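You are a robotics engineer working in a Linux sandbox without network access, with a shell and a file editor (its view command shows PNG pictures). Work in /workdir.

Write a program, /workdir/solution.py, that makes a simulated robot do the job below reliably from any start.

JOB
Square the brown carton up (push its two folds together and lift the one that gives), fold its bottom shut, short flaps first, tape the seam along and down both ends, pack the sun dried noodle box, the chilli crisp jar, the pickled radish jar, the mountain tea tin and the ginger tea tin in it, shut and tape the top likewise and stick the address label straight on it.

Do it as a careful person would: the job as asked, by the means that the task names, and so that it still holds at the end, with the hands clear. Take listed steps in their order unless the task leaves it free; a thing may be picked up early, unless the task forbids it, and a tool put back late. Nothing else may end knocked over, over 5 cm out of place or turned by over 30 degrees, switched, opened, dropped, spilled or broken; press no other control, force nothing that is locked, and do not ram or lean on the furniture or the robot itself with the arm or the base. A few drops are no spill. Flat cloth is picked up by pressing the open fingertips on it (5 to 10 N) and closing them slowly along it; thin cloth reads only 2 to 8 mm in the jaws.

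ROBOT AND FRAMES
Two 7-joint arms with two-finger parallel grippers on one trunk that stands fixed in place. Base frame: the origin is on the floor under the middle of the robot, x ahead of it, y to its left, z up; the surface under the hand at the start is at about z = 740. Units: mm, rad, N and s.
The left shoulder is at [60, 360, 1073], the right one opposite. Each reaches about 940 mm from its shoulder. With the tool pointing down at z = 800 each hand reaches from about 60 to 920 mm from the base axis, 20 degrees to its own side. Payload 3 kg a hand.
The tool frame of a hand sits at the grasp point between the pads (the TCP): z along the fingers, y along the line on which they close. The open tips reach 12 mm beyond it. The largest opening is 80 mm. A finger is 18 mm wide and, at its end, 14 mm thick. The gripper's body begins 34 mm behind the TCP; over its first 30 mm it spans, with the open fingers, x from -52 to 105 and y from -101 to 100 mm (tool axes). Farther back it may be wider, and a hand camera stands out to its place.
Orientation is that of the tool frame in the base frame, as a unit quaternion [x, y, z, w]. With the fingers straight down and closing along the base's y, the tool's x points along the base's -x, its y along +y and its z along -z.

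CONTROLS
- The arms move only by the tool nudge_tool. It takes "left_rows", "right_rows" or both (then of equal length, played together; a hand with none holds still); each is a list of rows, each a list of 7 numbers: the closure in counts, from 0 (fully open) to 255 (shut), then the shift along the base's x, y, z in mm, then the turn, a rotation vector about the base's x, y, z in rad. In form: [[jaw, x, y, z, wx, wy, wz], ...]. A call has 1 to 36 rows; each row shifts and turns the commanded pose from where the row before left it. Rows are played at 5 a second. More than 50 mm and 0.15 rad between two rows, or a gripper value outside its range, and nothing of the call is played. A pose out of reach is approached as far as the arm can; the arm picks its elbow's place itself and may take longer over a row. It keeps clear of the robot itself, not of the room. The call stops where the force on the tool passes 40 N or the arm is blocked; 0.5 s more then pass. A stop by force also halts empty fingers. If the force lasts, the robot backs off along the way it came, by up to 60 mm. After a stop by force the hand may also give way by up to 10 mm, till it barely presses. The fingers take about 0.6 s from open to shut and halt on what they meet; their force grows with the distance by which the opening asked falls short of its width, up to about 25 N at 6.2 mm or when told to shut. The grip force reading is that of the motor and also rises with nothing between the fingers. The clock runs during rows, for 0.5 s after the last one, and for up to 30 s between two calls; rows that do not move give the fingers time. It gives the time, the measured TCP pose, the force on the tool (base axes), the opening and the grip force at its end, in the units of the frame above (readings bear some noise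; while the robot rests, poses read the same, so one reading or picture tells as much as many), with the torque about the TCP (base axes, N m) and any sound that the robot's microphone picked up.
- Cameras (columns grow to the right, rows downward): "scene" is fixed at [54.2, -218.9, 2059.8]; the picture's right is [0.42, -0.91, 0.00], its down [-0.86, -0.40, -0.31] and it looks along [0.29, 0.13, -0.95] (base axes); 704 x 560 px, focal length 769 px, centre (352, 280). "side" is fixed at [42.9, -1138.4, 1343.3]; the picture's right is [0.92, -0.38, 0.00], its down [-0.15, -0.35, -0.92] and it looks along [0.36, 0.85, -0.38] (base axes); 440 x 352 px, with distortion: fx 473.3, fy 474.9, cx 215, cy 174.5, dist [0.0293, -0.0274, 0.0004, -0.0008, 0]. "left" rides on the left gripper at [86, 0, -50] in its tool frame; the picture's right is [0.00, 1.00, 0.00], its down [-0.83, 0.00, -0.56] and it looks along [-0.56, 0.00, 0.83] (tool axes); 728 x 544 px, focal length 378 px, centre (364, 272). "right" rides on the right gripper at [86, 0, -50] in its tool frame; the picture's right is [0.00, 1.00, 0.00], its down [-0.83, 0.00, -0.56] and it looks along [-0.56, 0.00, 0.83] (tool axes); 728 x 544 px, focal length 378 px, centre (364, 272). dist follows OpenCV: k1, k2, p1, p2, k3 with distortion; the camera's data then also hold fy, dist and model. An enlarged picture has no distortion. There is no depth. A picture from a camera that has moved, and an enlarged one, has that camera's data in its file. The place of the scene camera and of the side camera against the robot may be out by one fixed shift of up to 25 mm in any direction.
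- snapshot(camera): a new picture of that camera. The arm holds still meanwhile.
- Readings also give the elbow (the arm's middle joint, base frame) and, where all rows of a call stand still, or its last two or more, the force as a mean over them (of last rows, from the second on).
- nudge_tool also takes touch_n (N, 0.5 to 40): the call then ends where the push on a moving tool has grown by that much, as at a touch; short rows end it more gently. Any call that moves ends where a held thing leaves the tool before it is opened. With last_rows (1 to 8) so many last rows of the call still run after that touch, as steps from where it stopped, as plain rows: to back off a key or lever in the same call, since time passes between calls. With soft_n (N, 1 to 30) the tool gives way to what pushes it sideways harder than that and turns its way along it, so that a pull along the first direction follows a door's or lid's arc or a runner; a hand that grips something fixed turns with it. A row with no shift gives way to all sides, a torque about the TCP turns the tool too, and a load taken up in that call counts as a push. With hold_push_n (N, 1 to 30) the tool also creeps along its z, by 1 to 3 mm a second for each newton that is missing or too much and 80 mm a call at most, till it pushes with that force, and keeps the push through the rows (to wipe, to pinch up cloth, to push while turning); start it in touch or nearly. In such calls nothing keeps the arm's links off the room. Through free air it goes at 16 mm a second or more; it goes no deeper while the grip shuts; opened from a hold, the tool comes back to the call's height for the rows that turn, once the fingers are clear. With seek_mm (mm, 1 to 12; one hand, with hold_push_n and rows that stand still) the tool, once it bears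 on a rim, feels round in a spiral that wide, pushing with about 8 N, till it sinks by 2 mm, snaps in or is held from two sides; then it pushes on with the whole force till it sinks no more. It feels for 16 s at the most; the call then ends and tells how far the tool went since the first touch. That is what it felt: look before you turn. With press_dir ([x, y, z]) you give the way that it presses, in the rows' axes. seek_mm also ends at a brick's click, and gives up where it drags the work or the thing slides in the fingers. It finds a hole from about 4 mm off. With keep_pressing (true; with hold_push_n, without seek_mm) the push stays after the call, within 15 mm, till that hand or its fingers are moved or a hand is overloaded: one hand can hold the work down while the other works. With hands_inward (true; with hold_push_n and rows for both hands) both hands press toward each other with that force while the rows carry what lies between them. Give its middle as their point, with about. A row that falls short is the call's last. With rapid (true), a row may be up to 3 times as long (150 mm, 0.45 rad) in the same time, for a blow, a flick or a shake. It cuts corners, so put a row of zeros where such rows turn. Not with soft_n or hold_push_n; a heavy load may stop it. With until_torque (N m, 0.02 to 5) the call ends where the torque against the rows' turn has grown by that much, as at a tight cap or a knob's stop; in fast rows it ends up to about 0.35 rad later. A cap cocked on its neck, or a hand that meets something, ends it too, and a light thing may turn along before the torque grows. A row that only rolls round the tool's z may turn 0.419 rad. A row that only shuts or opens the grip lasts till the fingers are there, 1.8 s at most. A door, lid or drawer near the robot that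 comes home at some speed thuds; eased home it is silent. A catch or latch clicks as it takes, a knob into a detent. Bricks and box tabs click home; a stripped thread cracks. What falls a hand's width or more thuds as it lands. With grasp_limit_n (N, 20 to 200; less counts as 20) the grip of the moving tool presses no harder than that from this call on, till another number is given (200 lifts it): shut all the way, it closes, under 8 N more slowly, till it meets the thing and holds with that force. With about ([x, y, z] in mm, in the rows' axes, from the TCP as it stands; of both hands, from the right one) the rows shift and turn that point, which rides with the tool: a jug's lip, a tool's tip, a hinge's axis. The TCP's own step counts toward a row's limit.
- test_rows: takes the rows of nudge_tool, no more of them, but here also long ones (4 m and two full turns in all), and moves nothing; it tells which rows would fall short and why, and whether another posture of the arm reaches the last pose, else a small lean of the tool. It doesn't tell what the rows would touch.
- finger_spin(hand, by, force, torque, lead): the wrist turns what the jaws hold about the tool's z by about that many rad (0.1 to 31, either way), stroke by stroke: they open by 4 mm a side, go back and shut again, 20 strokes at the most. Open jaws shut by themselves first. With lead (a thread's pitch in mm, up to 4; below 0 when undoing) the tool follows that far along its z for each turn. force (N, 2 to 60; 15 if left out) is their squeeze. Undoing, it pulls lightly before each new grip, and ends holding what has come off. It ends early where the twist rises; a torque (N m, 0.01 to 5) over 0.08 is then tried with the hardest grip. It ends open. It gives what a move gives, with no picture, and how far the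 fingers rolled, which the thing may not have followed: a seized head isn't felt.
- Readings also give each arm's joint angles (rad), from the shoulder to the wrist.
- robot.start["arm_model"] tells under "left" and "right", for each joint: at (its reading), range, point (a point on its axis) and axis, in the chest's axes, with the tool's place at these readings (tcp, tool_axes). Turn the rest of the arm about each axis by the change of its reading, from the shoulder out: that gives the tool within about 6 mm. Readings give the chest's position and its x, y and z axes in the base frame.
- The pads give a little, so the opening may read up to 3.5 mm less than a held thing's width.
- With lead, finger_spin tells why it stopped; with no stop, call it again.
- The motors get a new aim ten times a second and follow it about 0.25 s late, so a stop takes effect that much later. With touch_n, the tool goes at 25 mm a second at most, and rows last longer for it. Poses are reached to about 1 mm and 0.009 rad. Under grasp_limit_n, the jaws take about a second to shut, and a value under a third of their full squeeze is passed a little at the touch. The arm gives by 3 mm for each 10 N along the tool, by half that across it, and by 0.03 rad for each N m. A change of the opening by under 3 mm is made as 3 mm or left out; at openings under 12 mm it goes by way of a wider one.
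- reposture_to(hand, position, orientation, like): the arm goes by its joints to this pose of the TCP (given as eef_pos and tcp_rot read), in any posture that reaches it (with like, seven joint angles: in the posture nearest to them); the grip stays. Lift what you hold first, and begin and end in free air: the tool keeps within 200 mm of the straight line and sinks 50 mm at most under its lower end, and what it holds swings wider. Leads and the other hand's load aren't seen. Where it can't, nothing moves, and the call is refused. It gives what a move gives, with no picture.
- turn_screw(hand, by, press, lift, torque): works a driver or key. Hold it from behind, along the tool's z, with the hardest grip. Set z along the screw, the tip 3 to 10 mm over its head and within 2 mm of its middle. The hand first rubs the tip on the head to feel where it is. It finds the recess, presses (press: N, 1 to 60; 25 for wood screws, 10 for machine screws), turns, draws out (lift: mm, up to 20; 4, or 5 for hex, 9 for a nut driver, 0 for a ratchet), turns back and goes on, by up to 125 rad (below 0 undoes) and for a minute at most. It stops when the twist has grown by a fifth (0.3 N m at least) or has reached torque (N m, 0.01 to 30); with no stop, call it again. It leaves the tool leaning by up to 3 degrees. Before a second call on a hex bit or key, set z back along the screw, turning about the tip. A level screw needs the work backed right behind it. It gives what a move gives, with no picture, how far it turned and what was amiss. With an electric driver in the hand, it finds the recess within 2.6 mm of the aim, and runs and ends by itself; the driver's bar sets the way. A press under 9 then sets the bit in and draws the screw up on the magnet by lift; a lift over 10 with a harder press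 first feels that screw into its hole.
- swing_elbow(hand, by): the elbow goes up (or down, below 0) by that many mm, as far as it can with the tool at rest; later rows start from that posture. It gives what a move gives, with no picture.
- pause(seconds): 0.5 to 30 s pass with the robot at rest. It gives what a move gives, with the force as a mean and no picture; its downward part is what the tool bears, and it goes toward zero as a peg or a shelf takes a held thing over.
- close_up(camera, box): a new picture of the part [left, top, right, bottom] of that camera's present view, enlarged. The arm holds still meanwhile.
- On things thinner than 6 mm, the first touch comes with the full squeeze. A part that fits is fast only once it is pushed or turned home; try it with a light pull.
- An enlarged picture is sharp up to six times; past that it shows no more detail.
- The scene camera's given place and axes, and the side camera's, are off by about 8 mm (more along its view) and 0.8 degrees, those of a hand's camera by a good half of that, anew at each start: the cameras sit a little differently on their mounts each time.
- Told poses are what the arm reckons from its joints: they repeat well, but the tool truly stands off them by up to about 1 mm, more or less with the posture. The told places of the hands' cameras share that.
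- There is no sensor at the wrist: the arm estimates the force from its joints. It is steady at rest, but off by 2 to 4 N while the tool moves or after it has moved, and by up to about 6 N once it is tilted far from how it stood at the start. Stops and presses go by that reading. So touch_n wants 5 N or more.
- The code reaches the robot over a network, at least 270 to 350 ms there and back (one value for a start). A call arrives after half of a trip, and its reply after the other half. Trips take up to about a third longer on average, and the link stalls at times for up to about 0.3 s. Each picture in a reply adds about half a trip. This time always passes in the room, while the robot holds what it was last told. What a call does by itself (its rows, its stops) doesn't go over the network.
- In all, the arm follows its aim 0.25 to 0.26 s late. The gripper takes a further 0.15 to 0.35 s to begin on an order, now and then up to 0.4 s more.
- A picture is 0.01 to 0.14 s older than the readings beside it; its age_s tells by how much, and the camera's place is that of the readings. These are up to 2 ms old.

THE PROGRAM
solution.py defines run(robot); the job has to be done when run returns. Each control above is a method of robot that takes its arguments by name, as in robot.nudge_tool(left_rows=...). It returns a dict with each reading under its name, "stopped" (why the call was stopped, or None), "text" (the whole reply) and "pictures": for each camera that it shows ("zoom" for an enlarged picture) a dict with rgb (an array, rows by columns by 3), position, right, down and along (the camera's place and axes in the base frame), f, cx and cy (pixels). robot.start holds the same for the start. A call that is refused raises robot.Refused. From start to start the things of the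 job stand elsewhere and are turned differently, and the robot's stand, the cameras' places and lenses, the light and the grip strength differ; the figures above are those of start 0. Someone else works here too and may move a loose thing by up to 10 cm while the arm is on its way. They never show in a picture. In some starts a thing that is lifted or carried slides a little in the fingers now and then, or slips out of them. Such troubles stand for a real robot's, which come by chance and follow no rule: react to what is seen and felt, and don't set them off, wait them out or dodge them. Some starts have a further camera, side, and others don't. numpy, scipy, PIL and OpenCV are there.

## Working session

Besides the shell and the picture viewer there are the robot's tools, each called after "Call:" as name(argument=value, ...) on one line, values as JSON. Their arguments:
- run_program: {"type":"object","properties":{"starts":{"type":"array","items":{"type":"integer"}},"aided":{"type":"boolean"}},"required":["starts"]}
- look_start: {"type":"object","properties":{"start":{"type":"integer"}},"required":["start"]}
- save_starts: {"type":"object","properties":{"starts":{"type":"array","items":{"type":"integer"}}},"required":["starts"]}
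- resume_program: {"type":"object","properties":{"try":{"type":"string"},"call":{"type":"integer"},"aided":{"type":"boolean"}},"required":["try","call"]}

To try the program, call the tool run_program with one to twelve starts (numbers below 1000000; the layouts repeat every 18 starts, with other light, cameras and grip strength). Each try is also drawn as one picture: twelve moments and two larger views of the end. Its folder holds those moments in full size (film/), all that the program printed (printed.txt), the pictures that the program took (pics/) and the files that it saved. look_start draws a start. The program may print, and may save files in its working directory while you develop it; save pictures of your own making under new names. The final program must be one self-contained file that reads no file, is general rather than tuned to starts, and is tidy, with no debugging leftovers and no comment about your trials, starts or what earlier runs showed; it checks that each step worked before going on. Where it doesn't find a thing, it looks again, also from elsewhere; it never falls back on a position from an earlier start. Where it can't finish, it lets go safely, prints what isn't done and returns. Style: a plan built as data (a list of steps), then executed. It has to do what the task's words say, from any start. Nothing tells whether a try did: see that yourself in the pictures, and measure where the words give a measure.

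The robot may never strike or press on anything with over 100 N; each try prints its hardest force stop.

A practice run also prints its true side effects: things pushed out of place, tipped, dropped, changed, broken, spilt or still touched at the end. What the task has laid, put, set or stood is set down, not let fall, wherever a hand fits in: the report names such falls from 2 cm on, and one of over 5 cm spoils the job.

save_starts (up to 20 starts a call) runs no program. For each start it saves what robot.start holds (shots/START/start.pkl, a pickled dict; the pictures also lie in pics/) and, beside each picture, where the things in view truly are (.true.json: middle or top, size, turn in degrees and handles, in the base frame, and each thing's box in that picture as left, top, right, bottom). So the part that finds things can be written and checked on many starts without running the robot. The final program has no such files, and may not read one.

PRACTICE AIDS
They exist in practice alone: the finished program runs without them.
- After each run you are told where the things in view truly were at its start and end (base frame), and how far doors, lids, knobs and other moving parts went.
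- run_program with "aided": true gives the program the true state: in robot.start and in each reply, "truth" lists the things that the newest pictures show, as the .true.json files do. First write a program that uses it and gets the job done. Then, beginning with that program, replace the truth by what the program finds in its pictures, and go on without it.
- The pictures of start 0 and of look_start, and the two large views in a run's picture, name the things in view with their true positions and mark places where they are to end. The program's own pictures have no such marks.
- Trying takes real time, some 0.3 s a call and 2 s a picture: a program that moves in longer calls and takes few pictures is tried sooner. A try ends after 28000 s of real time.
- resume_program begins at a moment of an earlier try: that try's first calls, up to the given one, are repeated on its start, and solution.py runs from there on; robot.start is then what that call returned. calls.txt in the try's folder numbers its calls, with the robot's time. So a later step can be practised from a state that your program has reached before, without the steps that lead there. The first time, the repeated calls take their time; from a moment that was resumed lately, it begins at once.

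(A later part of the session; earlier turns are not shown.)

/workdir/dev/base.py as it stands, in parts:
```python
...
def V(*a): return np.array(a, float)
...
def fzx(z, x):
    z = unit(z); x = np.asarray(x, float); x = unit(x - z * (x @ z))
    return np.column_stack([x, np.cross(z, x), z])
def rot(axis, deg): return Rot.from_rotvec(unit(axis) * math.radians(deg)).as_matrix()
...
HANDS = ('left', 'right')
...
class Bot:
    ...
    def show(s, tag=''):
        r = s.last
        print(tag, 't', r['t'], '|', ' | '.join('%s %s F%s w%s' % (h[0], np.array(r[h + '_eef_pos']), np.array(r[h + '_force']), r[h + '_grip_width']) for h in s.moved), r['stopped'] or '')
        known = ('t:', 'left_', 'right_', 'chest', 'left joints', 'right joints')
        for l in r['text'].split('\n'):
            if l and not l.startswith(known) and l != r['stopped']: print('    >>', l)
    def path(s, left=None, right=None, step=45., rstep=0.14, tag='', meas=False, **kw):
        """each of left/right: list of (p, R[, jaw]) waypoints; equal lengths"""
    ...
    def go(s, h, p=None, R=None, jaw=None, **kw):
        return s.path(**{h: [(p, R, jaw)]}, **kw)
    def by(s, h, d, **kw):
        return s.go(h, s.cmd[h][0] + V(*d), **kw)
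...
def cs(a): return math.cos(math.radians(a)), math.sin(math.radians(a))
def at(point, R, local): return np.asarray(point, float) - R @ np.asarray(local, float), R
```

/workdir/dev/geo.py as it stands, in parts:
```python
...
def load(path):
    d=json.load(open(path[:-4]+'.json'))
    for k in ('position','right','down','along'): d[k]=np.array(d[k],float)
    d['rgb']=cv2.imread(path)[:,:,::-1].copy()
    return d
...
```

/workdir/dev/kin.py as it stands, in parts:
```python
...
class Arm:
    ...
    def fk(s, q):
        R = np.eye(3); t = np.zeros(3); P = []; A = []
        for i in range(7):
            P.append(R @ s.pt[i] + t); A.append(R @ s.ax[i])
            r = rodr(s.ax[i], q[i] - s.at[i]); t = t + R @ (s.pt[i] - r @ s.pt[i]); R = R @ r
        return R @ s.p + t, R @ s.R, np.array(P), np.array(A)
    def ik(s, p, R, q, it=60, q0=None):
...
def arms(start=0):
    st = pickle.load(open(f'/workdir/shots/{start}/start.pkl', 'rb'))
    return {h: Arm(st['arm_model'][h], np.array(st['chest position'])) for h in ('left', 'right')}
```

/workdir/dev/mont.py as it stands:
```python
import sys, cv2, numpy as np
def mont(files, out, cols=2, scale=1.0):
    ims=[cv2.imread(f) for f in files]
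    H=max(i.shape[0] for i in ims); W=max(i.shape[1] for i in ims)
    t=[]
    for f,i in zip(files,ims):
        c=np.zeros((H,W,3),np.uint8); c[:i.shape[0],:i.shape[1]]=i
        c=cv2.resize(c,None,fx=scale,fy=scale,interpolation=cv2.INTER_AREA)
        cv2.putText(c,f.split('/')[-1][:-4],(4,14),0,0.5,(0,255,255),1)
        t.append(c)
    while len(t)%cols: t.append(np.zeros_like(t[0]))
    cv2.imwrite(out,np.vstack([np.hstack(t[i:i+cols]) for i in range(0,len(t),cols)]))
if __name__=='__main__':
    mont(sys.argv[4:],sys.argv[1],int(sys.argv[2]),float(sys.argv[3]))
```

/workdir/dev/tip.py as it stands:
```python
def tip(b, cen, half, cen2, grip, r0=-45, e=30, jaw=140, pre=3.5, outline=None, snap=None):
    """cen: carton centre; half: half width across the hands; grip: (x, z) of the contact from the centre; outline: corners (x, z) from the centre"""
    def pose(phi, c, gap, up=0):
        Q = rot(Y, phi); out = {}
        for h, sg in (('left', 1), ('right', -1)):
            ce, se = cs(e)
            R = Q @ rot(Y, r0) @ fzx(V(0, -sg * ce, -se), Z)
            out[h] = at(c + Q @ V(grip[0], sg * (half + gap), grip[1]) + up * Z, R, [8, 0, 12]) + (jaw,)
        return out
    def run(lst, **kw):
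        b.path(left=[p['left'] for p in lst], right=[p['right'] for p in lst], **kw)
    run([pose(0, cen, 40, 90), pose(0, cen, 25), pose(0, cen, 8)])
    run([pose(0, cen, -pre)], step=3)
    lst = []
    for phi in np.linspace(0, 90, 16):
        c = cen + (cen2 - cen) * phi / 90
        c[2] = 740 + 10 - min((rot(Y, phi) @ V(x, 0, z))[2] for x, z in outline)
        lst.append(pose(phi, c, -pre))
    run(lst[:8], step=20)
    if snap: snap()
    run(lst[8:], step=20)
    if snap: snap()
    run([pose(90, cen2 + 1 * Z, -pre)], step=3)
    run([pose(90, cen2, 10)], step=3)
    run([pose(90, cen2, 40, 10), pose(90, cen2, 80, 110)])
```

View /workdir/pics/m.png

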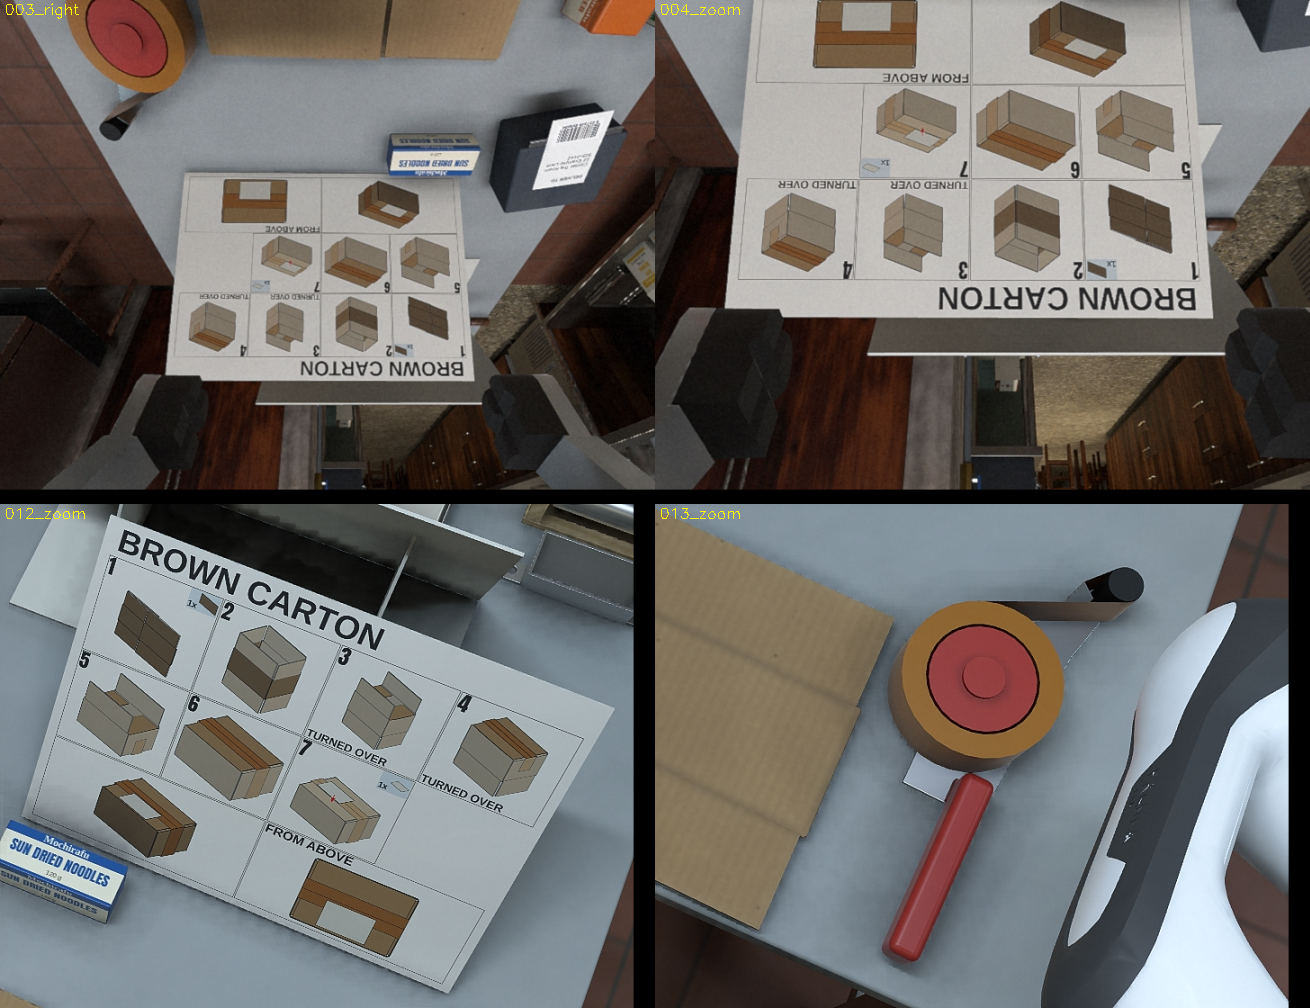

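```bash
cd /workdir; cat dev/base.py > solution.py; cat >> solution.py <<'E'
def run(robot):
    b = Bot(robot)
    RL = fzx(-Z, Y); x = 378
    snap = lambda: b.snap('side', ('left wall', 'inside'), box=[60, 130, 320, 340])
    w = 60; t = 15
    RH = rot(X, t) @ fzx(-Z, -X)
    def hook(a, ya, side=0, down=0):
        c, s = cs(a)
        C = V(x, ya - 200 - 140 * c, 744 + 140 * s)
        return at(C + V(0, -4 * s + side, 4 - down), RH, [0, -w / 2, 12 - w * math.tan(math.radians(t))])
    def stop(a, ya, pre):
        c, s = cs(a); tilt = np.interp(a, [15, 55], [0, 12])
        R = rot(X, -tilt) @ RL
        n = V(0, s, c); hinge = V(x, ya, 744)
        L = at([x, ya, 742], R, [-8, 0, 12])[0]
        L[2] += max(0, 742 - (L + R @ V(8, 0, 12))[2])
        need = max([4 * s] + [(4 - (L + R @ V(*o) - hinge) @ n) / s for o in ((-52, 0, -42), (-52, 0, -80)) if a > 40])
        return L + Y * (need - pre), R
    YA = lambda a: 48 - 100 * (cs(24)[0] - cs(min(a, 90))[0])
    H = hook(24, 48, -10, -10)
    b.path(right=[(b.cmd['right'][0] + V(0, -10, 0), None), (b.cmd['right'][0] + V(0, -10, 80), None), (H[0] + 60 * Z, H[1], 64), H])
    def run1(lst, tag='', down=1, side=2):
        b.path(left=[stop(a, YA(a), side) for a in lst], right=[hook(a, YA(a), side, down) for a in lst], tag=tag, step=10)
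    run1([24]); snap()
    run1(np.arange(27, 91, 3.)); snap()
    for i in range(3):
        b.last = robot.pause(seconds=10); b.show('pause')
    ya = YA(90)
    def back(a0, a1): 
        lst = np.linspace(a0, a1, 20)
        b.path(left=[stop(a, ya, 2) for a in lst], right=[hook(a, ya, 0, np.interp(a, sorted([a0, a1]), [-25, 0] if a1 < a0 else [0, -25])) for a in lst], step=10)
    back(90, 30); snap()
E
```

```text
(no output)
```

Call:
resume_program(try="runs/014_start11", call=24, aided=true)

```text
start 11: the program ran to its end; ended at 104 s after 10 calls; force stops 0; side effects: none; picture: runs/021_start11/film.png
truly, at the start (base frame, mm): brown carton middle [378.0, -52.0, 742.0], turned -90.0 degrees; sun dried noodle box middle [630.0, -45.0, 760.0], turned -90.0 degrees; brown carton inside top [336.0, -52.0, 813.0], turned -90.0 degrees; chilli crisp jar middle [311.0, 208.0, 772.0], turned -33.0 degrees; pickled radish jar middle [332.0, 110.0, 772.0], turned 99.0 degrees; mountain tea tin middle [460.0, 184.0, 774.0], turned -88.0 degrees; ginger tea tin middle [518.0, 116.0, 774.0], turned -79.0 degrees; address label middle [625.0, 143.0, 815.0], turned -86.0 degrees; carton leaflet middle [774.0, -150.0, 873.0], turned -90.0 degrees; brown carton back top flap middle [462.0, -192.0, 751.0], turned to 0.0 degrees (shut 90.0, open 0.0); red tape gun middle [500.0, -369.0, 769.0], turned 7.0 degrees; brown carton right top flap middle [458.0, -222.0, 744.0], turned to -0.0 degrees (shut 90.0, open 0.0); brown carton front top flap middle [461.0, -52.0, 742.0], turned to 0.0 degrees (shut 90.0, open 0.0); brown carton left top flap middle [457.0, -22.0, 748.0], turned to 0.0 degrees (shut 90.0, open 0.0); brown carton back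 wall middle [378.0, -192.0, 751.0], turned to 178.0 degrees (shut 90.0, open 0.0); brown carton right wall middle [378.0, -222.0, 744.0], turned to 2.0 degrees (shut 90.0, open 0.0)
truly, at the end (base frame, mm): brown carton middle [377.0, -146.0, 742.0], turned -90.0 degrees; sun dried noodle box middle [630.0, -45.0, 760.0], turned -90.0 degrees; brown carton inside top [335.0, -146.0, 813.0], turned -90.0 degrees; chilli crisp jar middle [311.0, 208.0, 772.0], turned -33.0 degrees; pickled radish jar middle [371.0, 225.0, 772.0], turned 99.0 degrees; mountain tea tin middle [442.0, 225.0, 774.0], turned -90.0 degrees; ginger tea tin middle [505.0, 225.0, 774.0], turned -90.0 degrees; address label middle [625.0, 143.0, 815.0], turned -86.0 degrees; brown carton right wall middle [376.0, -300.0, 789.0], turned to 41.3 degrees (shut 90.0, open 0.0); brown carton left wall middle [377.0, -97.0, 791.0], turned to 41.3 degrees (shut 90.0, open 0.0); brown carton back wall middle [376.0, -251.0, 838.0], turned to 138.7 degrees (shut 90.0, open 0.0); brown carton right top flap middle [456.0, -300.0, 788.0], turned to -0.0 degrees (shut 90.0, open 0.0); brown carton right bottom flap middle [296.0, -300.0, 788.0], turned to -0.0 degrees (shut 90.0, open 0.0); brown carton left top flap middle [457.0, -98.0, 791.0], turned to 0.0 degrees (shut 90.0, open 0.0); brown carton left bottom flap middle [297.0, -97.0, 791.0], turned to 0.0 degrees (shut 90.0, open 0.0); brown carton back top flap middle [460.0, -251.0, 838.0], turned to 0.0 degrees (shut 90.0, open 0.0)
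truly, parts that move: brown carton back top flap turns from 90 (shut) to 0 (open) degrees: 0 at the start, 0 to 0 on the way, 0 at the end; brown carton right top flap turns from 90 (shut) to 0 (open) degrees: -0 at the start, -0 to -0 on the way, -0 at the end; brown carton front top flap turns from 90 (shut) to 0 (open) degrees: 0 at the start, 0 to 0 on the way, 0 at the end; brown carton left top flap turns from 90 (shut) to 0 (open) degrees: 0 at the start, 0 to 0 on the way, 0 at the end; brown carton back wall turns from 90 (shut) to 0 (open) degrees: 178 at the start, 93.3 to 178 on the way, 138.7 at the end; brown carton right wall turns from 90 (shut) to 0 (open) degrees: 2 at the start, 2 to 86.7 on the way, 41.3 at the end; brown carton left wall turns from 90 (shut) to 0 (open) degrees: 2 at the start, 2 to 86.7 on the way, 41.3 at the end; brown carton left bottom flap turns from 90 (shut) to 0 (open) degrees: 0 at the start, 0 to 0 on the way, 0 at the end
 t 58.5 | r [ 377.3 -260.7  818.4] F[1.4 0.3 0.4] w59.3 
 t 59.7 | l [378.7  59.4 754.1] F[2.2 5.9 0.2] w0.0 | r [ 378.2 -251.1  808.5] F[ 0.1 -8.1  2.5] w60.4 
    off left [ 0.7  3.2 -0.3] 0.008
   SNAP C inside [335.0, -50.0, 813.0] y-90.0 tNone; C left wall 23.9
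 t 65.5 | l [380.4   5.5 759.6] F[-0.1 16.  11.1] w0.0 | r [ 378.  -216.7  891.1] F[  1.2 -12.5   1.7] w61.6 
    off left [2.4 4.7 4.2] 0.036
   SNAP C inside [336.0, -128.0, 813.0] y-91.0 tNone; C left wall 84.8
pause t 76.9 | l [380.3   5.2 759.5] F[ 0.1 15.5 10.7] w0.0 | r [ 377.9 -216.5  891.2] F[  0.8 -11.9   2.4] w61.6 
pause t 87.8 | l [380.3   5.  759.3] F[ 0.  14.8 10.2] w0.0 | r [ 377.9 -216.4  891.3] F[  0.8 -11.4   2.7] w61.6 
pause t 98.7 | l [380.2   4.7 759.1] F[ 0.  14.   9.5] w0.0 | r [ 378.  -216.2  891.4] F[  0.8 -11.    2.9] w61.6 
 t 103.5 | l [377.6 -35.  754.6] F[ 1.2 -1.4  0.2] w0.0 | r [ 377.7 -336.5  847. ] F[-1.2  0.4  0.4] w59.3 
   SNAP C inside [335.0, -146.0, 813.0] y-90.0 tNone; C left wall 41.3
```

```bash
cd /workdir; tail -10 runs/021_start11/calls.txt; cat dev/base.py > solution.py; cat >> solution.py <<'E'
def run(robot):
    b = Bot(robot); b.jaw['right'] = 64
    RL = fzx(-Z, Y); x = 378
    snap = lambda: b.snap('side', ('left wall', 'inside'), box=[60, 130, 320, 340])
    w = 60; t = 15
    RH = rot(X, t) @ fzx(-Z, -X)
    def hook(a, ya, side=0, down=0):
        c, s = cs(a)
        C = V(x, ya - 200 - 140 * c, 744 + 140 * s)
        return at(C + V(0, -4 * s + side, 4 - down), RH, [0, -w / 2, 12 - w * math.tan(math.radians(t))])
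    def stop(a, ya, pre):
        c, s = cs(a); tilt = np.interp(a, [15, 55], [0, 12])
        R = rot(X, -tilt) @ RL
        n = V(0, s, c); hinge = V(x, ya, 744)
        L = at([x, ya, 745], R, [-8, 0, 12])[0]
        L[2] += max(0, 745 - (L + R @ V(8, 0, 12))[2])
        need = max([4 * s] + [(4 - (L + R @ V(*o) - hinge) @ n) / s for o in ((-52, 0, -42), (-52, 0, -80)) if a > 40])
        return L + Y * (need - pre), R
    ya = -30
    lst = np.arange(88, 103, 2.)
    b.path(left=[stop(a, ya, 3) for a in lst], right=[hook(a, ya, 2, np.interp(a, [88, 102], [1, 6])) for a in lst], step=10); snap()
    b.by('left', [0, 15, 0], step=5); snap()
    b.by('left', [0, 60, 250])
    def arc(a0, a1, d0, d1):
        b.path(right=[hook(a, ya, 0, d) for a, d in zip(np.linspace(a0, a1, 16), np.linspace(d0, d1, 16))], step=10, tag=str(a1)); snap()
    arc(102, 125, 6, 4)
    arc(125, 150, 4, 3)
    arc(150, 120, 3, 2)
    arc(120, 95, 2, 0)
    arc(95, 75, 0, -10)
    b.by('right', [0, -40, 60]); snap()
E
```

```text
25 58.5 s nudge_tool
26 59.7 s nudge_tool
27 60.1 s close_up
28 65.5 s nudge_tool
29 65.9 s close_up
30 76.9 s pause
31 87.8 s pause
32 98.7 s pause
33 103.5 s nudge_tool
34 103.9 s close_up
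```

Call:
resume_program(try="runs/021_start11", call=28, aided=true)

```text
start 11: the program ran to its end; ended at 95 s after 17 calls; force stops 2, the hardest at 60 N; side effects: none; picture: runs/022_start11/film.png
truly, at the start (base frame, mm): brown carton middle [378.0, -52.0, 742.0], turned -90.0 degrees; sun dried noodle box middle [630.0, -45.0, 760.0], turned -90.0 degrees; brown carton inside top [336.0, -52.0, 813.0], turned -90.0 degrees; chilli crisp jar middle [311.0, 208.0, 772.0], turned -33.0 degrees; pickled radish jar middle [332.0, 110.0, 772.0], turned 99.0 degrees; mountain tea tin middle [460.0, 184.0, 774.0], turned -88.0 degrees; ginger tea tin middle [518.0, 116.0, 774.0], turned -79.0 degrees; address label middle [625.0, 143.0, 815.0], turned -86.0 degrees; carton leaflet middle [774.0, -150.0, 873.0], turned -90.0 degrees; brown carton back top flap middle [462.0, -192.0, 751.0], turned to 0.0 degrees (shut 90.0, open 0.0); red tape gun middle [500.0, -369.0, 769.0], turned 7.0 degrees; brown carton right top flap middle [458.0, -222.0, 744.0], turned to -0.0 degrees (shut 90.0, open 0.0); brown carton front top flap middle [461.0, -52.0, 742.0], turned to 0.0 degrees (shut 90.0, open 0.0); brown carton left top flap middle [457.0, -22.0, 748.0], turned to 0.0 degrees (shut 90.0, open 0.0); brown carton back wall middle [378.0, -192.0, 751.0], turned to 178.0 degrees (shut 90.0, open 0.0); brown carton right wall middle [378.0, -222.0, 744.0], turned to 2.0 degrees (shut 90.0, open 0.0)
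truly, at the end (base frame, mm): brown carton middle [378.0, -113.0, 742.0], turned -90.0 degrees; sun dried noodle box middle [630.0, -45.0, 760.0], turned -90.0 degrees; chilli crisp jar middle [311.0, 208.0, 772.0], turned -33.0 degrees; ginger tea tin middle [505.0, 225.0, 774.0], turned -90.0 degrees; address label middle [625.0, 143.0, 815.0], turned -86.0 degrees; brown carton right wall middle [378.0, -216.0, 814.0], turned to 89.6 degrees (shut 90.0, open 0.0); brown carton right bottom flap middle [299.0, -216.0, 813.0], turned to 0.0 degrees (shut 90.0, open 0.0); brown carton right top flap middle [458.0, -215.0, 813.0], turned to 0.0 degrees (shut 90.0, open 0.0); brown carton back wall middle [378.0, -114.0, 885.0], turned to 90.4 degrees (shut 90.0, open 0.0); brown carton back bottom flap middle [294.0, -114.0, 885.0], turned to 0.1 degrees (shut 90.0, open 0.0); brown carton back top flap middle [462.0, -114.0, 885.0], turned to 0.0 degrees (shut 90.0, open 0.0); brown carton left wall middle [378.0, -12.0, 814.0], turned to 89.6 degrees (shut 90.0, open 0.0); brown carton left bottom flap middle [298.0, -12.0, 814.0], turned to -0.0 degrees (shut 90.0, open 0.0); brown carton left top flap middle [458.0, -12.0, 814.0], turned to -0.0 degrees (shut 90.0, open 0.0); red tape gun middle [500.0, -369.0, 769.0], turned 7.0 degrees; brown carton front bottom flap middle [294.0, -114.0, 742.0], turned to 0.1 degrees (shut 90.0, open 0.0)
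truly, parts that move: brown carton back top flap turns from 90 (shut) to 0 (open) degrees: 0 at the start, 0 to 0 on the way, 0 at the end; brown carton right top flap turns from 90 (shut) to 0 (open) degrees: -0 at the start, -0 to -0 on the way, 0 at the end; brown carton front top flap turns from 90 (shut) to 0 (open) degrees: 0 at the start, 0 to 0.3 on the way, 0.3 at the end; brown carton left top flap turns from 90 (shut) to 0 (open) degrees: 0 at the start, 0 to 0 on the way, -0 at the end; brown carton back wall turns from 90 (shut) to 0 (open) degrees: 178 at the start, 45 to 178 on the way, 90.4 at the end; brown carton right wall turns from 90 (shut) to 0 (open) degrees: 2 at the start, 2 to 135 on the way, 89.6 at the end; brown carton left wall turns from 90 (shut) to 0 (open) degrees: 24 at the start, 23.9 to 135 on the way, 89.6 at the end; brown carton left bottom flap turns from 90 (shut) to 0 (open) degrees: 0 at the start, 0 to 0 on the way, -0 at the end
 t 68.2 | l [376.9  27.1 754.1] F[ 0.8 15.2 -2.4] w0.0 | r [ 377.4 -174.5  882.2] F[  1.2 -14.1  -1.6] w62.3 
    off left [-1.1 -0.2 -4.3] 0.004
   SNAP C left wall 116.1
 t 70.1 | l [376.4  38.  754.2] F[ 1.3  0.6 -2.3] w0.0 
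    off left [-1.6 -4.3 -4.2] 0.033
   SNAP C inside [334.0, -142.0, 816.0] y-90.0 tNone; C left wall 113.0
 t 73.1 | l [ 375.7   97.4 1005.3] F[ 1.6  0.1 -1.4] w0.0 
    off left [-2.3 -4.9 -3.1] 0.035
125 t 77.2 | r [ 377.2 -120.2  862.2] F[0.7 0.5 0. ] w59.7 
   SNAP C inside [335.0, -117.0, 813.0] y-90.0 tNone; C left wall 127.4
150 t 80.7 | r [378.7 -95.8 850.1] F[-0.9  0.4  2.6] w59.7 stopped in row 11 (right hand): the force on the tool passed its limit at 49 N (the readings are from after the stop); the commanded pose is now the measured one
    >> stops so far: 1, the hardest at 49 N
    off right [  0.7 -15.1  31.3] 0.019
   SNAP C inside [337.0, -102.0, 813.0] y-90.0 tNone; C left wall 135.0
120 t 82.8 | r [381.5 -94.3 850.2] F[1.6 1.1 2.4] w59.7 stopped in row 3 (right hand): the force on the tool passed its limit at 60 N (the readings are from after the stop); the commanded pose is now the measured one
    >> stops so far: 2, the hardest at 60 N
    off right [  3.5  39.1 -20.9] 0.034
   SNAP C inside [340.0, -98.0, 813.0] y-90.0 tNone; C left wall 135.0
95 t 88.2 | r [ 378.  -190.   890.6] F[-1.   0.5  1.4] w59.7 
    >> stops so far: 2, the hardest at 60 N
   SNAP C left wall 97.3
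75 t 92.7 | r [ 377.9 -238.5  895.7] F[1.  1.8 0. ] w59.3 
    >> stops so far: 2, the hardest at 60 N
   SNAP C left wall 89.6
 t 94.5 | r [ 377.9 -279.1  955.2] F[0.  1.  1.9] w59.3 
    >> stops so far: 2, the hardest at 60 N
   SNAP C left wall 89.6
```

```bash
cd /workdir; cat dev/kin.py; python3 - <<'E'
import pickle
s=pickle.load(open('shots/11/start.pkl','rb'))
import pprint
pprint.pprint(s['arm_model'],width=200,compact=True)
print([k for k in s])
for i in range(18):
    s=pickle.load(open(f'shots/{i}/start.pkl','rb')); print(i, s['chest position'] if 'chest position' in s else [ (k,s[k]) for k in s if 'chest' in k], s['arm_model']['left']['joints'][0]['point'] if 'joints' in s['arm_model']['left'] else '', list(s['pictures']))
E
```

```text
import numpy as np, pickle
from scipy.spatial.transform import Rotation as Rot
def rodr(a, t):
    K = np.array([[0, -a[2], a[1]], [a[2], 0, -a[0]], [-a[1], a[0], 0]])
    return np.eye(3) + np.sin(t) * K + (1 - np.cos(t)) * K @ K
class Arm:
    def __init__(s, m, chest):
        s.at = np.array(m['at']); s.lim = np.array(m['range'])
        s.pt = np.array(m['point']) + chest; s.ax = np.array(m['axis']); s.ax /= np.linalg.norm(s.ax, axis=1)[:, None]
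        s.p = np.array(m['tcp']) + chest; s.R = Rot.from_matrix(np.array(m['tool_axes']).T).as_matrix()
    def fk(s, q):
        R = np.eye(3); t = np.zeros(3); P = []; A = []
        for i in range(7):
            P.append(R @ s.pt[i] + t); A.append(R @ s.ax[i])
            r = rodr(s.ax[i], q[i] - s.at[i]); t = t + R @ (s.pt[i] - r @ s.pt[i]); R = R @ r
        return R @ s.p + t, R @ s.R, np.array(P), np.array(A)
    def ik(s, p, R, q, it=60, q0=None):
        q = np.array(q, float)
        for k in range(it):
            pp, RR, P, A = s.fk(q)
            e = np.r_[(p - pp) / 300, Rot.from_matrix(R @ RR.T).as_rotvec()]
            if np.linalg.norm(e) < 1e-4 and q0 is None: break
            J = np.vstack([np.cross(A, pp - P).T / 300, A.T])
            mid = s.lim.mean(1); half = (s.lim[:, 1] - s.lim[:, 0]) / 2
            w = np.clip(1.02 - ((q - mid) / half) ** 6, 0.02, 1)
            Jp = (w[:, None] * J.T) @ np.linalg.inv(J @ (w[:, None] * J.T) + 1e-4 * np.eye(6))
            d = Jp @ e
            if q0 is not None: d += (np.eye(7) - Jp @ J) @ (0.2 * (q0 - q))
            q = np.clip(q + d * min(1, 0.3 / (np.abs(d).max() + 1e-9)), s.lim[:, 0], s.lim[:, 1])
        pp, RR, P, A = s.fk(q)
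        return q, np.linalg.norm(p - pp), Rot.from_matrix(R @ RR.T).magnitude()
def arms(start=0):
    st = pickle.load(open(f'/workdir/shots/{start}/start.pkl', 'rb'))
    return {h: Arm(st['arm_model'][h], np.array(st['chest position'])) for h in ('left', 'right')}
{'left': {'at': [0.00401, -0.28641, 0.08535, 2.31884, 0.02688, 1.10828, 0.07365],
          'axis': [[0.0, 0.0, -1.0], [0.004, 1.0, 0.0], [0.2825, -0.0011, -0.9593], [0.0857, 0.996, 0.0241], [-0.8925, 0.066, 0.4462], [0.0738, 0.9973, 0.0], [-0.0001, 0.0, 1.0]],
          'point': [[60.0, 360.0, 0.0], [60.0, 360.0, 0.0], [-29.3, 360.4, 303.1], [49.5, 353.0, 326.4], [428.8, 322.7, 228.8], [428.8, 322.7, 228.8], [516.6, 316.2, 121.8]],
          'range': [[-2.86234, 2.86234], [-1.72788, 1.72788], [-2.86234, 2.86234], [0.10472, 3.03687], [-2.86234, 2.86234], [-0.57596, 3.12414], [-3.64774, 2.07694]],
          'slides': [False, False, False, False, False, False, False],
          'tcp': [516.6, 316.3, 21.8],
          'tool_axes': [[-1.0, 0.0003, -0.0001], [0.0003, 1.0, 0.0], [0.0001, 0.0, -1.0]]},
 'right': {'at': [0.20909, 0.29112, 0.09303, 1.86157, -0.03211, 0.98978, 0.31556],
           'axis': [[0.0, 0.0, 1.0], [-0.2076, 0.9782, 0.0], [0.2807, 0.0596, 0.9579], [-0.2937, 0.9555, 0.0266], [0.795, 0.2596, -0.5483], [-0.3106, 0.9505, -0.0002], [0.0008, 0.0, -1.0]],
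           'point': [[60.0, -360.0, 0.0], [60.0, -360.0, 0.0], [148.7, -341.2, 302.7], [224.1, -317.4, 279.1], [573.1, -206.1, 137.5], [573.1, -206.1, 137.5], [656.9, -178.8, 30.6]],
           'range': [[-2.86234, 2.86234], [-1.72788, 1.72788], [-2.86234, 2.86234], [0.10472, 3.03687], [-2.86234, 2.86234], [-0.57596, 3.12414], [-3.64774, 2.07694]],
           'slides': [False, False, False, False, False, False, False],
           'tcp': [657.0, -178.8, -69.4],
           'tool_axes': [[-1.0, -0.0002, -0.0008], [-0.0002, 1.0, 0.0], [0.0008, 0.0, -1.0]]}}
['stopped', 'text', 't', 'left_eef_pos', 'left_tcp_rot', 'left_force', 'left_ft_torque', 'left_grip_width', 'left_gripper_force', 'left_joint angles', 'left_elbow', 'right_eef_pos', 'right_tcp_rot', 'right_force', 'right_ft_torque', 'right_grip_width', 'right_gripper_force', 'right_joint angles', 'right_elbow', 'chest position', 'chest axes', 'pictures', 'arm_model']
0 [-0.0, -0.1, 1073.1]  ['scene', 'right', 'left', 'side']
1 [0.1, 0.1, 1072.9]  ['scene', 'right', 'left', 'side']
2 [-0.1, -0.1, 1073.1]  ['scene', 'right', 'left', 'side']
3 [0.1, 0.2, 1073.1]  ['scene', 'right', 'left', 'side']
4 [-0.1, 0.0, 1073.0]  ['scene', 'right', 'left', 'side']
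5 [-0.1, 0.0, 1073.0]  ['scene', 'right', 'left', 'side']
6 [-0.0, -0.0, 1073.0]  ['scene', 'right', 'left', 'side']
7 [0.0, 0.0, 1073.0]  ['scene', 'right', 'left', 'side']
8 [0.0, 0.1, 1072.8]  ['scene', 'right', 'left', 'side']
9 [-0.0, -0.0, 1073.0]  ['scene', 'right', 'left', 'side']
10 [-0.1, 0.1, 1072.8]  ['scene', 'right', 'left', 'side']
11 [-0.1, -0.1, 1073.2]  ['scene', 'right', 'left', 'side']
12 [0.0, -0.1, 1073.0]  ['scene', 'right', 'left', 'side']
13 [0.0, 0.1, 1073.0]  ['scene', 'right', 'left', 'side']
14 [0.1, -0.1, 1073.2]  ['scene', 'right', 'left', 'side']
15 [0.1, 0.1, 1073.0]  ['scene', 'right', 'left', 'side']
16 [-0.0, -0.1, 1073.0]  ['scene', 'right', 'left', 'side']
17 [-0.0, -0.0, 1073.1]  ['scene', 'right', 'left', 'side']
```

```bash
cd /workdir; cat > dev/k2.py <<'E'
import sys; sys.path.insert(0,'/workdir/dev')
from base import *
from kin import *
np.set_printoptions(precision=2)
A = arms(11)
HOME = {'left': V(0.17,0.16,0.08,1.87,0,1.11,0.26), 'right': V(0.19,-0.136,0.087,2.363,0.016,0.913,0.267)}
def interp(poses, step=30, rstep=0.1):
    out=[poses[0]]
    for (p0,R0),(p1,R1) in zip(poses,poses[1:]):
        o=Rot.from_matrix(R1@R0.T).as_rotvec(); n=max(1,math.ceil(max(np.linalg.norm(p1-p0)/step,np.linalg.norm(o)/rstep)))
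        out+=[(p0+(p1-p0)*k/n,Rot.from_rotvec(o*k/n).as_matrix()@R0) for k in range(1,n+1)]
    return out
def follow(h, poses, q=None, verbose=False):
    a=A[h]; q=HOME[h] if q is None else q
    cur=a.fk(q)[:2]; worst=9; err=0; Q=[]
    for p,R in poses:
        for pp,RR in interp([cur,(p,R)])[1:]:
            q,e1,e2=a.ik(pp,RR,q,it=15)
            m=np.minimum(q-a.lim[:,0],a.lim[:,1]-q); worst=min(worst,m.min()); err=max(err,e1+100*e2)
        cur=(p,R); Q.append(q)
        if verbose: print(h,p.round(),q,'elbow',a.fk(q)[2][3].round(),'err %.1f'%(e1+100*e2))
    return Q,worst,err
def sols(h,p,R,n=60,seed=0):
    a=A[h]; g=np.random.default_rng(seed); out=[]
    for i in range(n):
        q,e1,e2=a.ik(p,R,g.uniform(a.lim[:,0]*.8,a.lim[:,1]*.8),it=60)
        if e1<1 and e2<.01: out.append((np.minimum(q-a.lim[:,0],a.lim[:,1]-q).min(),q,a.fk(q)[2][3]))
    return sorted(out,key=lambda t:-t[0])
E
python3 - <<'E'
import sys; sys.path.insert(0,'/workdir/dev')
from k2 import *
for h,sg in (('left',1),('right',-1)):
    ps=[(V(378,-50+sg*160,950),fzx(-Z,Y))]
    for phi in (0,30,60,90):
        ce,se=cs(30)
        ps.append((V(378+phi,-50-phi*.6+sg*115,880),rot(Y,phi-45)@fzx(V(0,-sg*ce,-se),Z)))
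    follow(h,ps,verbose=True)
    for s in sols(h,*ps[-1])[:6]: print('   ',s)
E
```

```text
left [378. 110. 950.] [ 0.43 -0.24  0.24  2.68  0.09  0.7  -0.97] elbow [  54.  340. 1399.] err 0.0
left [378.  65. 880.] [ 0.46  0.07  0.09  2.81  2.43  1.   -0.68] elbow [ 149.  307. 1383.] err 0.0
left [408.  47. 880.] [0.44 0.13 0.1  2.63 2.03 0.84 0.09] elbow [ 167.  300. 1376.] err 0.0
left [438.  29. 880.] [0.4  0.26 0.08 2.44 1.61 0.97 0.81] elbow [ 205.  292. 1358.] err 0.0
left [468.  11. 880.] [0.35 0.45 0.05 2.2  1.38 1.24 1.38] elbow [ 257.  285. 1323.] err 0.0
    (np.float64(0.7131911656723138), array([ 0.99,  0.54, -0.64,  2.2 ,  1.58,  1.51,  1.36]), array([ 221.21,  202.22, 1309.46]))
    (np.float64(0.7129829002811228), array([ 0.91,  0.52, -0.55,  2.2 ,  1.55,  1.47,  1.36]), array([ 226.89,  214.84, 1313.57]))
    (np.float64(0.7114675934495245), array([ 1.1 ,  0.59, -0.76,  2.2 ,  1.63,  1.58,  1.37]), array([ 212.8 ,  184.  , 1302.08]))
    (np.float64(0.7059735809880423), array([ 0.62,  0.46, -0.24,  2.2 ,  1.46,  1.34,  1.37]), array([ 243.29,  252.67, 1321.33]))
    (np.float64(0.7037521644488782), array([ 0.57,  0.45, -0.18,  2.2 ,  1.44,  1.32,  1.37]), array([ 246.1 ,  259.37, 1322.04]))
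    (np.float64(0.6470500940176407), array([ 1.47,  0.97, -1.18,  2.21,  1.91,  1.96,  1.43]), array([ 165.06,   91.74, 1227.28]))
right [ 378. -210.  950.] [ 0.08 -0.43  0.4   2.83  0.25  0.72  1.83] elbow [  -5. -333. 1392.] err 0.0
right [ 378. -165.  880.] [ 1.   -0.01 -0.8   2.93  2.08  1.08 -0.65] elbow [ 138. -347. 1390.] err 0.0
right [ 408. -183.  880.] [ 0.97  0.05 -0.83  2.77  1.67  1.03  0.09] elbow [ 150. -336. 1386.] err 0.0
right [ 438. -201.  880.] [ 0.88  0.26 -0.85  2.56  1.36  1.33  0.7 ] elbow [ 194. -295. 1364.] err 0.0
right [ 468. -219.  880.] [ 0.71  0.54 -0.8   2.27  1.23  1.73  1.16] elbow [ 259. -266. 1315.] err 0.0
    (np.float64(0.7809247920130664), array([ 1.04,  0.88, -1.18,  2.26,  1.44,  2.06,  1.09]), array([ 257.97, -171.21, 1251.34]))
    (np.float64(0.7774641152270934), array([ 0.98,  0.78, -1.1 ,  2.26,  1.39,  1.97,  1.1 ]), array([ 258.69, -193.98, 1272.03]))
    (np.float64(0.7686093198767119), array([ 0.83,  0.61, -0.92,  2.27,  1.29,  1.81,  1.14]), array([ 258.96, -240.7 , 1302.9 ]))
    (np.float64(0.7655734506810981), array([ 0.77,  0.57, -0.86,  2.27,  1.26,  1.76,  1.15]), array([ 258.79, -255.08, 1309.97]))
    (np.float64(0.7651516479120102), array([ 0.76,  0.57, -0.85,  2.27,  1.25,  1.76,  1.15]), array([ 258.75, -257.  , 1310.84]))
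    (np.float64(0.7535633716618899), array([ 0.48,  0.45, -0.55,  2.28,  1.15,  1.61,  1.2 ]), array([ 257.29, -306.04, 1327.68]))
```

```bash
cd /workdir; python3 - <<'E'
s=open('dev/base.py').read()
s=s.replace("    def by(s, h, d, **kw):","""    def repost(s, h, p, R, like=None):
        kw = {} if like is None else {'like': [float(x) for x in like]}
        s.last = s.r.reposture_to(hand=h, position=[float(x) for x in p], orientation=[float(x) for x in Rot.from_matrix(R).as_quat()], **kw)
        s.cmd[h] = s.pose(h); s.moved = [h]; s.show('repost'); s.joints()
    def joints(s):
        print('    q', *[(h[0], s.last[h + '_joint angles']) for h in HANDS])
    def by(s, h, d, **kw):""")
open('dev/base.py','w').write(s)
s=open('dev/tip.py').read()
s=s.replace("    run([pose(0, cen, 40, 90), pose(0, cen, 25), pose(0, cen, 8)])","""    P = pose(0, cen, 60, 130)
    b.repost('left', *P['left'][:2], [0.46, 0.07, 0.09, 2.7, 2.3, 1., -0.68]); b.repost('right', *P['right'][:2], [0.8, 0, -0.6, 2.8, 2.1, 1.1, -0.65])
    run([pose(0, cen, 40, 90), pose(0, cen, 25), pose(0, cen, 8)]); b.joints()""")
s=s.replace("    run([pose(90, cen2, 10)], step=3)","    run([pose(90, cen2, 10)], step=3); b.joints()")
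open('dev/tip.py','w').write(s)
E
cat dev/base.py dev/tip.py > solution.py; cat >> solution.py <<'E'
def run(robot):
    b = Bot(robot)
    snap = lambda: b.snap('side', ('inside', 'left'), box=[40, 100, 330, 340])
    b.by('right', [0, -60, 80])
    tip(b, V(378, -114, 814), 104, V(440, -114, 856), (-15, 30), outline=[(x, z) for x in (-116, 116) for z in (-74, 74)], snap=snap)
    snap()
    b.snap('scene', ('carton',))
E
tail -3 runs/022_start11/calls.txt
```

```text
43 93.1 s close_up
44 94.5 s nudge_tool
45 94.9 s close_up
```

Call:
resume_program(try="runs/022_start11", call=44, aided=true)

```text
start 11: the program ran to its end; ended at 130 s after 15 calls; force stops 2, the hardest at 60 N; side effects: none; picture: runs/023_start11/film.png
truly, at the start (base frame, mm): brown carton middle [378.0, -52.0, 742.0], turned -90.0 degrees; sun dried noodle box middle [630.0, -45.0, 760.0], turned -90.0 degrees; brown carton inside top [336.0, -52.0, 813.0], turned -90.0 degrees; chilli crisp jar middle [311.0, 208.0, 772.0], turned -33.0 degrees; pickled radish jar middle [332.0, 110.0, 772.0], turned 99.0 degrees; mountain tea tin middle [460.0, 184.0, 774.0], turned -88.0 degrees; ginger tea tin middle [518.0, 116.0, 774.0], turned -79.0 degrees; address label middle [625.0, 143.0, 815.0], turned -86.0 degrees; carton leaflet middle [774.0, -150.0, 873.0], turned -90.0 degrees; brown carton back top flap middle [462.0, -192.0, 751.0], turned to 0.0 degrees (shut 90.0, open 0.0); red tape gun middle [500.0, -369.0, 769.0], turned 7.0 degrees; brown carton right top flap middle [458.0, -222.0, 744.0], turned to -0.0 degrees (shut 90.0, open 0.0); brown carton front top flap middle [461.0, -52.0, 742.0], turned to 0.0 degrees (shut 90.0, open 0.0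); brown carton left top flap middle [457.0, -22.0, 748.0], turned to 0.0 degrees (shut 90.0, open 0.0); brown carton back wall middle [378.0, -192.0, 751.0], turned to 178.0 degrees (shut 90.0, open 0.0); brown carton right wall middle [378.0, -222.0, 744.0], turned to 2.0 degrees (shut 90.0, open 0.0)
truly, at the end (base frame, mm): brown carton middle [386.0, -85.0, 742.0], turned -98.0 degrees; sun dried noodle box middle [630.0, -45.0, 760.0], turned -90.0 degrees; chilli crisp jar middle [311.0, 208.0, 772.0], turned -33.0 degrees; pickled radish jar middle [371.0, 225.0, 772.0], turned 99.0 degrees; mountain tea tin middle [442.0, 225.0, 774.0], turned -90.0 degrees; ginger tea tin middle [505.0, 225.0, 774.0], turned -90.0 degrees; address label middle [625.0, 143.0, 815.0], turned -86.0 degrees; brown carton left top flap middle [478.0, -8.0, 813.0], turned to 1.3 degrees (shut 90.0, open 0.0); brown carton left wall middle [399.0, 4.0, 813.0], turned to 80.7 degrees (shut 90.0, open 0.0); brown carton right top flap middle [449.0, -208.0, 812.0], turned to 1.5 degrees (shut 90.0, open 0.0); brown carton back top flap middle [466.0, -120.0, 884.0], turned to 0.0 degrees (shut 90.0, open 0.0); red tape gun middle [500.0, -369.0, 769.0], turned 7.0 degrees; brown carton right wall middle [370.0, -197.0, 813.0], turned to 80.7 degrees (shut 90.0, open 0.0); brown carton back wall middle [383.0, -107.0, 884.0], turned to 99.3 degrees (shut 90.0, open 0.0); brown carton left bottom flap middle [320.0, 16.0, 813.0], turned to -0.0 degrees (shut 90.0, open 0.0); brown carton back bottom flap middle [300.0, -95.0, 884.0], turned to 0.1 degrees (shut 90.0, open 0.0)
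truly, parts that move: brown carton back top flap turns from 90 (shut) to 0 (open) degrees: 0 at the start, 0 to 0 on the way, 0 at the end; brown carton right top flap turns from 90 (shut) to 0 (open) degrees: -0 at the start, -0 to 5.2 on the way, 1.5 at the end; brown carton front top flap turns from 90 (shut) to 0 (open) degrees: 0 at the start, 0 to 1.5 on the way, 1.2 at the end; brown carton left top flap turns from 90 (shut) to 0 (open) degrees: 0 at the start, 0 to 3.1 on the way, 1.3 at the end; brown carton back wall turns from 90 (shut) to 0 (open) degrees: 178 at the start, 45 to 178 on the way, 99.3 at the end; brown carton right wall turns from 90 (shut) to 0 (open) degrees: 2 at the start, 2 to 135 on the way, 80.7 at the end; brown carton left wall turns from 90 (shut) to 0 (open) degrees: 24 at the start, 23.9 to 135 on the way, 80.7 at the end; brown carton left bottom flap turns from 90 (shut) to 0 (open) degrees: 0 at the start, 0 to 0 on the way, -0 at the end
w0.0 
    >> stops so far: 2, the hardest at 60 N
    q ('l', [0.768, -0.311, -0.131, 2.873, 2.361, 0.726, -0.471]) ('r', [0.515, -0.827, -0.576, 2.82, -0.188, 1.033, 0.192])
repost t 106.7 | r [ 365.4 -292.7  973.5] F[0.2 1.4 0.2] w0.0 
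    >> stops so far: 2, the hardest at 60 N
    q ('l', [0.768, -0.311, -0.131, 2.873, 2.36, 0.726, -0.471]) ('r', [2.033, 0.635, -2.36, 3.028, 1.567, 1.658, -0.281])
 t 108.6 | l [363.9  44.6 933.4] F[-0.4 -1.6 -1.6] w36.1 | r [ 365.5 -278.4  942.9] F[1. 2. 1.] w36.1 
    >> right hand out of reach, approached as far as the arm can: row 2 (row 2: joint 4 at its end (1 is at the shoulder); short by 11.0 mm and 0.0 rad)
    >> stops so far: 2, the hardest at 60 N
    off left [ 0.2 32.2 90.1] 0.006
    off right [  1.8 -38.   99.6] 0.008
    q ('l', [0.78, -0.134, -0.112, 2.827, 2.475, 0.824, -0.583]) ('r', [2.421, 0.377, -2.679, 3.03, 1.566, 1.356, -0.377])
 t 117.9 | l [362.9   3.5 841.1] F[-0.3 11.7 -0.7] w36.1 | r [ 366.1 -233.1  843.8] F[ 1.1 -8.1  1.5] w36.1 
    >> stops so far: 2, the hardest at 60 N
    off left [-0.8  2.6 -2.2] 0.007
    off right [ 2.4 -4.2  0.5] 0.004
 t 120.6 | l [416.7   2.9 912.4] F[ 0.2  9.  -2.6] w36.1 | r [ 418.9 -232.9  914.4] F[ 0.6 -7.4  0.4] w36.1 
    >> stops so far: 2, the hardest at 60 N
    off right [ 3.  -4.   0.4] 0.005
   SNAP C inside [343.0, -112.0, 857.0] y-89.0 tNone; C left bottom -0.0; C left top -0.0; C left wall 88.3
 t 123.6 | l [469.7  -0.6 880.2] F[ 1.2 -0.1 -0.7] w36.1 | r [ 471.4 -229.1  881.2] F[2.  1.7 1.6] w36.1 
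    >> stops so far: 2, the hardest at 60 N
   SNAP C inside [345.0, -68.0, 826.0] y-100.0 tNone; C left bottom -0.0; C left top 3.1; C left wall 75.4
 t 125.6 | l [469.6  -0.6 871.4] F[2.1 1.8 2.4] w36.5 | r [ 471.5 -229.8  872.6] F[0.5 1.  0.8] w36.1 
    >> stops so far: 2, the hardest at 60 N
 t 127.4 | l [469.5  12.1 869.2] F[ 0.9 -5.6 -0.1] w36.1 | r [ 471.8 -242.8  871.1] F[2.  2.5 1.3] w36.1 
    >> stops so far: 2, the hardest at 60 N
    q ('l', [0.552, 0.478, -0.171, 2.189, 1.45, 1.314, 1.356]) ('r', [2.292, -0.543, -2.395, 2.313, 0.719, 1.203, 1.438])
 t 129.1 | l [469.3  82.4 979.7] F[ 2.2 -2.5 -2.4] w36.1 | r [ 472.  -313.1  981.3] F[2.2 3.8 0.9] w36.1 
    >> stops so far: 2, the hardest at 60 N
   SNAP C left bottom -0.0; C left top 1.3; C left wall 80.7
   SNAP C [386.0, -85.0, 742.0] y-98.0 t0; C back bottom 0.1; C back top 0.0; C back wall 99.3; C left bottom -0.0; C left top 1.3; C left wall 80.7; C right top 1.5; C right wall 80.7
```

```bash
cd /workdir; R=runs/023_start11/pics; python3 dev/mont.py pics/m.png 3 1 $(ls $R/*zoom.png | tail -3)
```

```text
(no output)
```

View /workdir/pics/m.png

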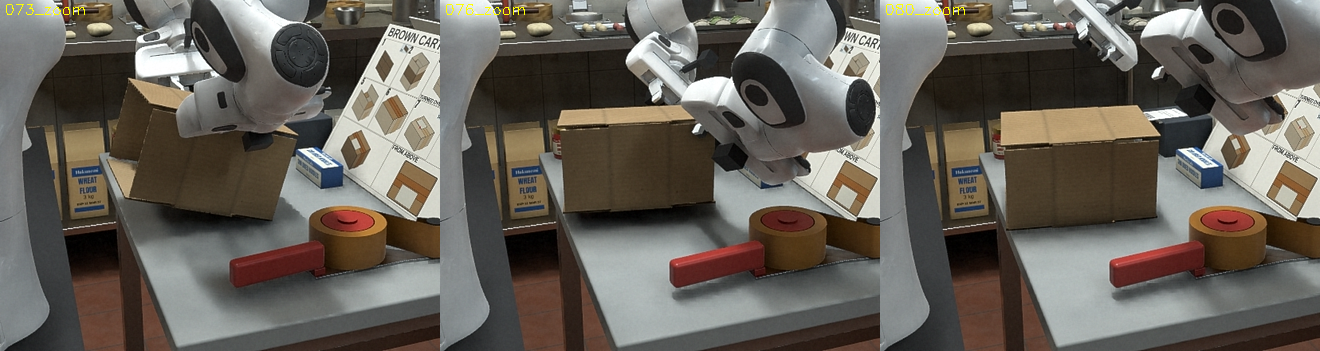

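```bash
cd /workdir; cat dev/base.py > solution.py; cat >> solution.py <<'E'
def run(robot):
    b = Bot(robot)
    b.show = lambda tag='': None
    RL = fzx(-Z, -Y)
    def F(h): return np.array(robot.pause(seconds=0.6)[h + '_force'])
    def cy(): return {t['name']: t for t in robot.snapshot(camera='side')['truth']}['brown carton inside']['top']
    b.path(left=[([378, 62, 900], RL, 255), ([378, 62, 770], RL), ([378, 62, 754], RL)], right=[([378, -200, 900], fzx(-Z, -X), 255)])
    for name, R, tipl, zt in (('flat', fzx(-Z, -X), [0, 0, 12], 752.6), ('edge30', rot(Y, -30) @ fzx(-Z, -X), [-8, 0, 12], 752.6), ('edge+30', rot(Y, 30) @ fzx(-Z, -X), [8, 0, 12], 752.6)):
        p, _ = at([378, -220, zt + 10], R, tipl)
        b.path(right=[(p + 30 * Z, R), (p, R)]); f0 = F('right'); l0 = F('left')
        b.go('right', p - 15 * Z, step=3); f1 = F('right')
        print('RES', name, 'press', f1 - f0, cy())
        for k in range(4):
            b.by('right', [0, 6, 0], step=2); f = F('right'); print('RES   ', f - f0, 'left', F('left') - l0, cy())
        b.by('right', [0, -3, 30])
        b.by('left', [0, -7, 0], step=2); b.by('left', [0, 7, 0], step=4)
E
```

```text
(no output)
```

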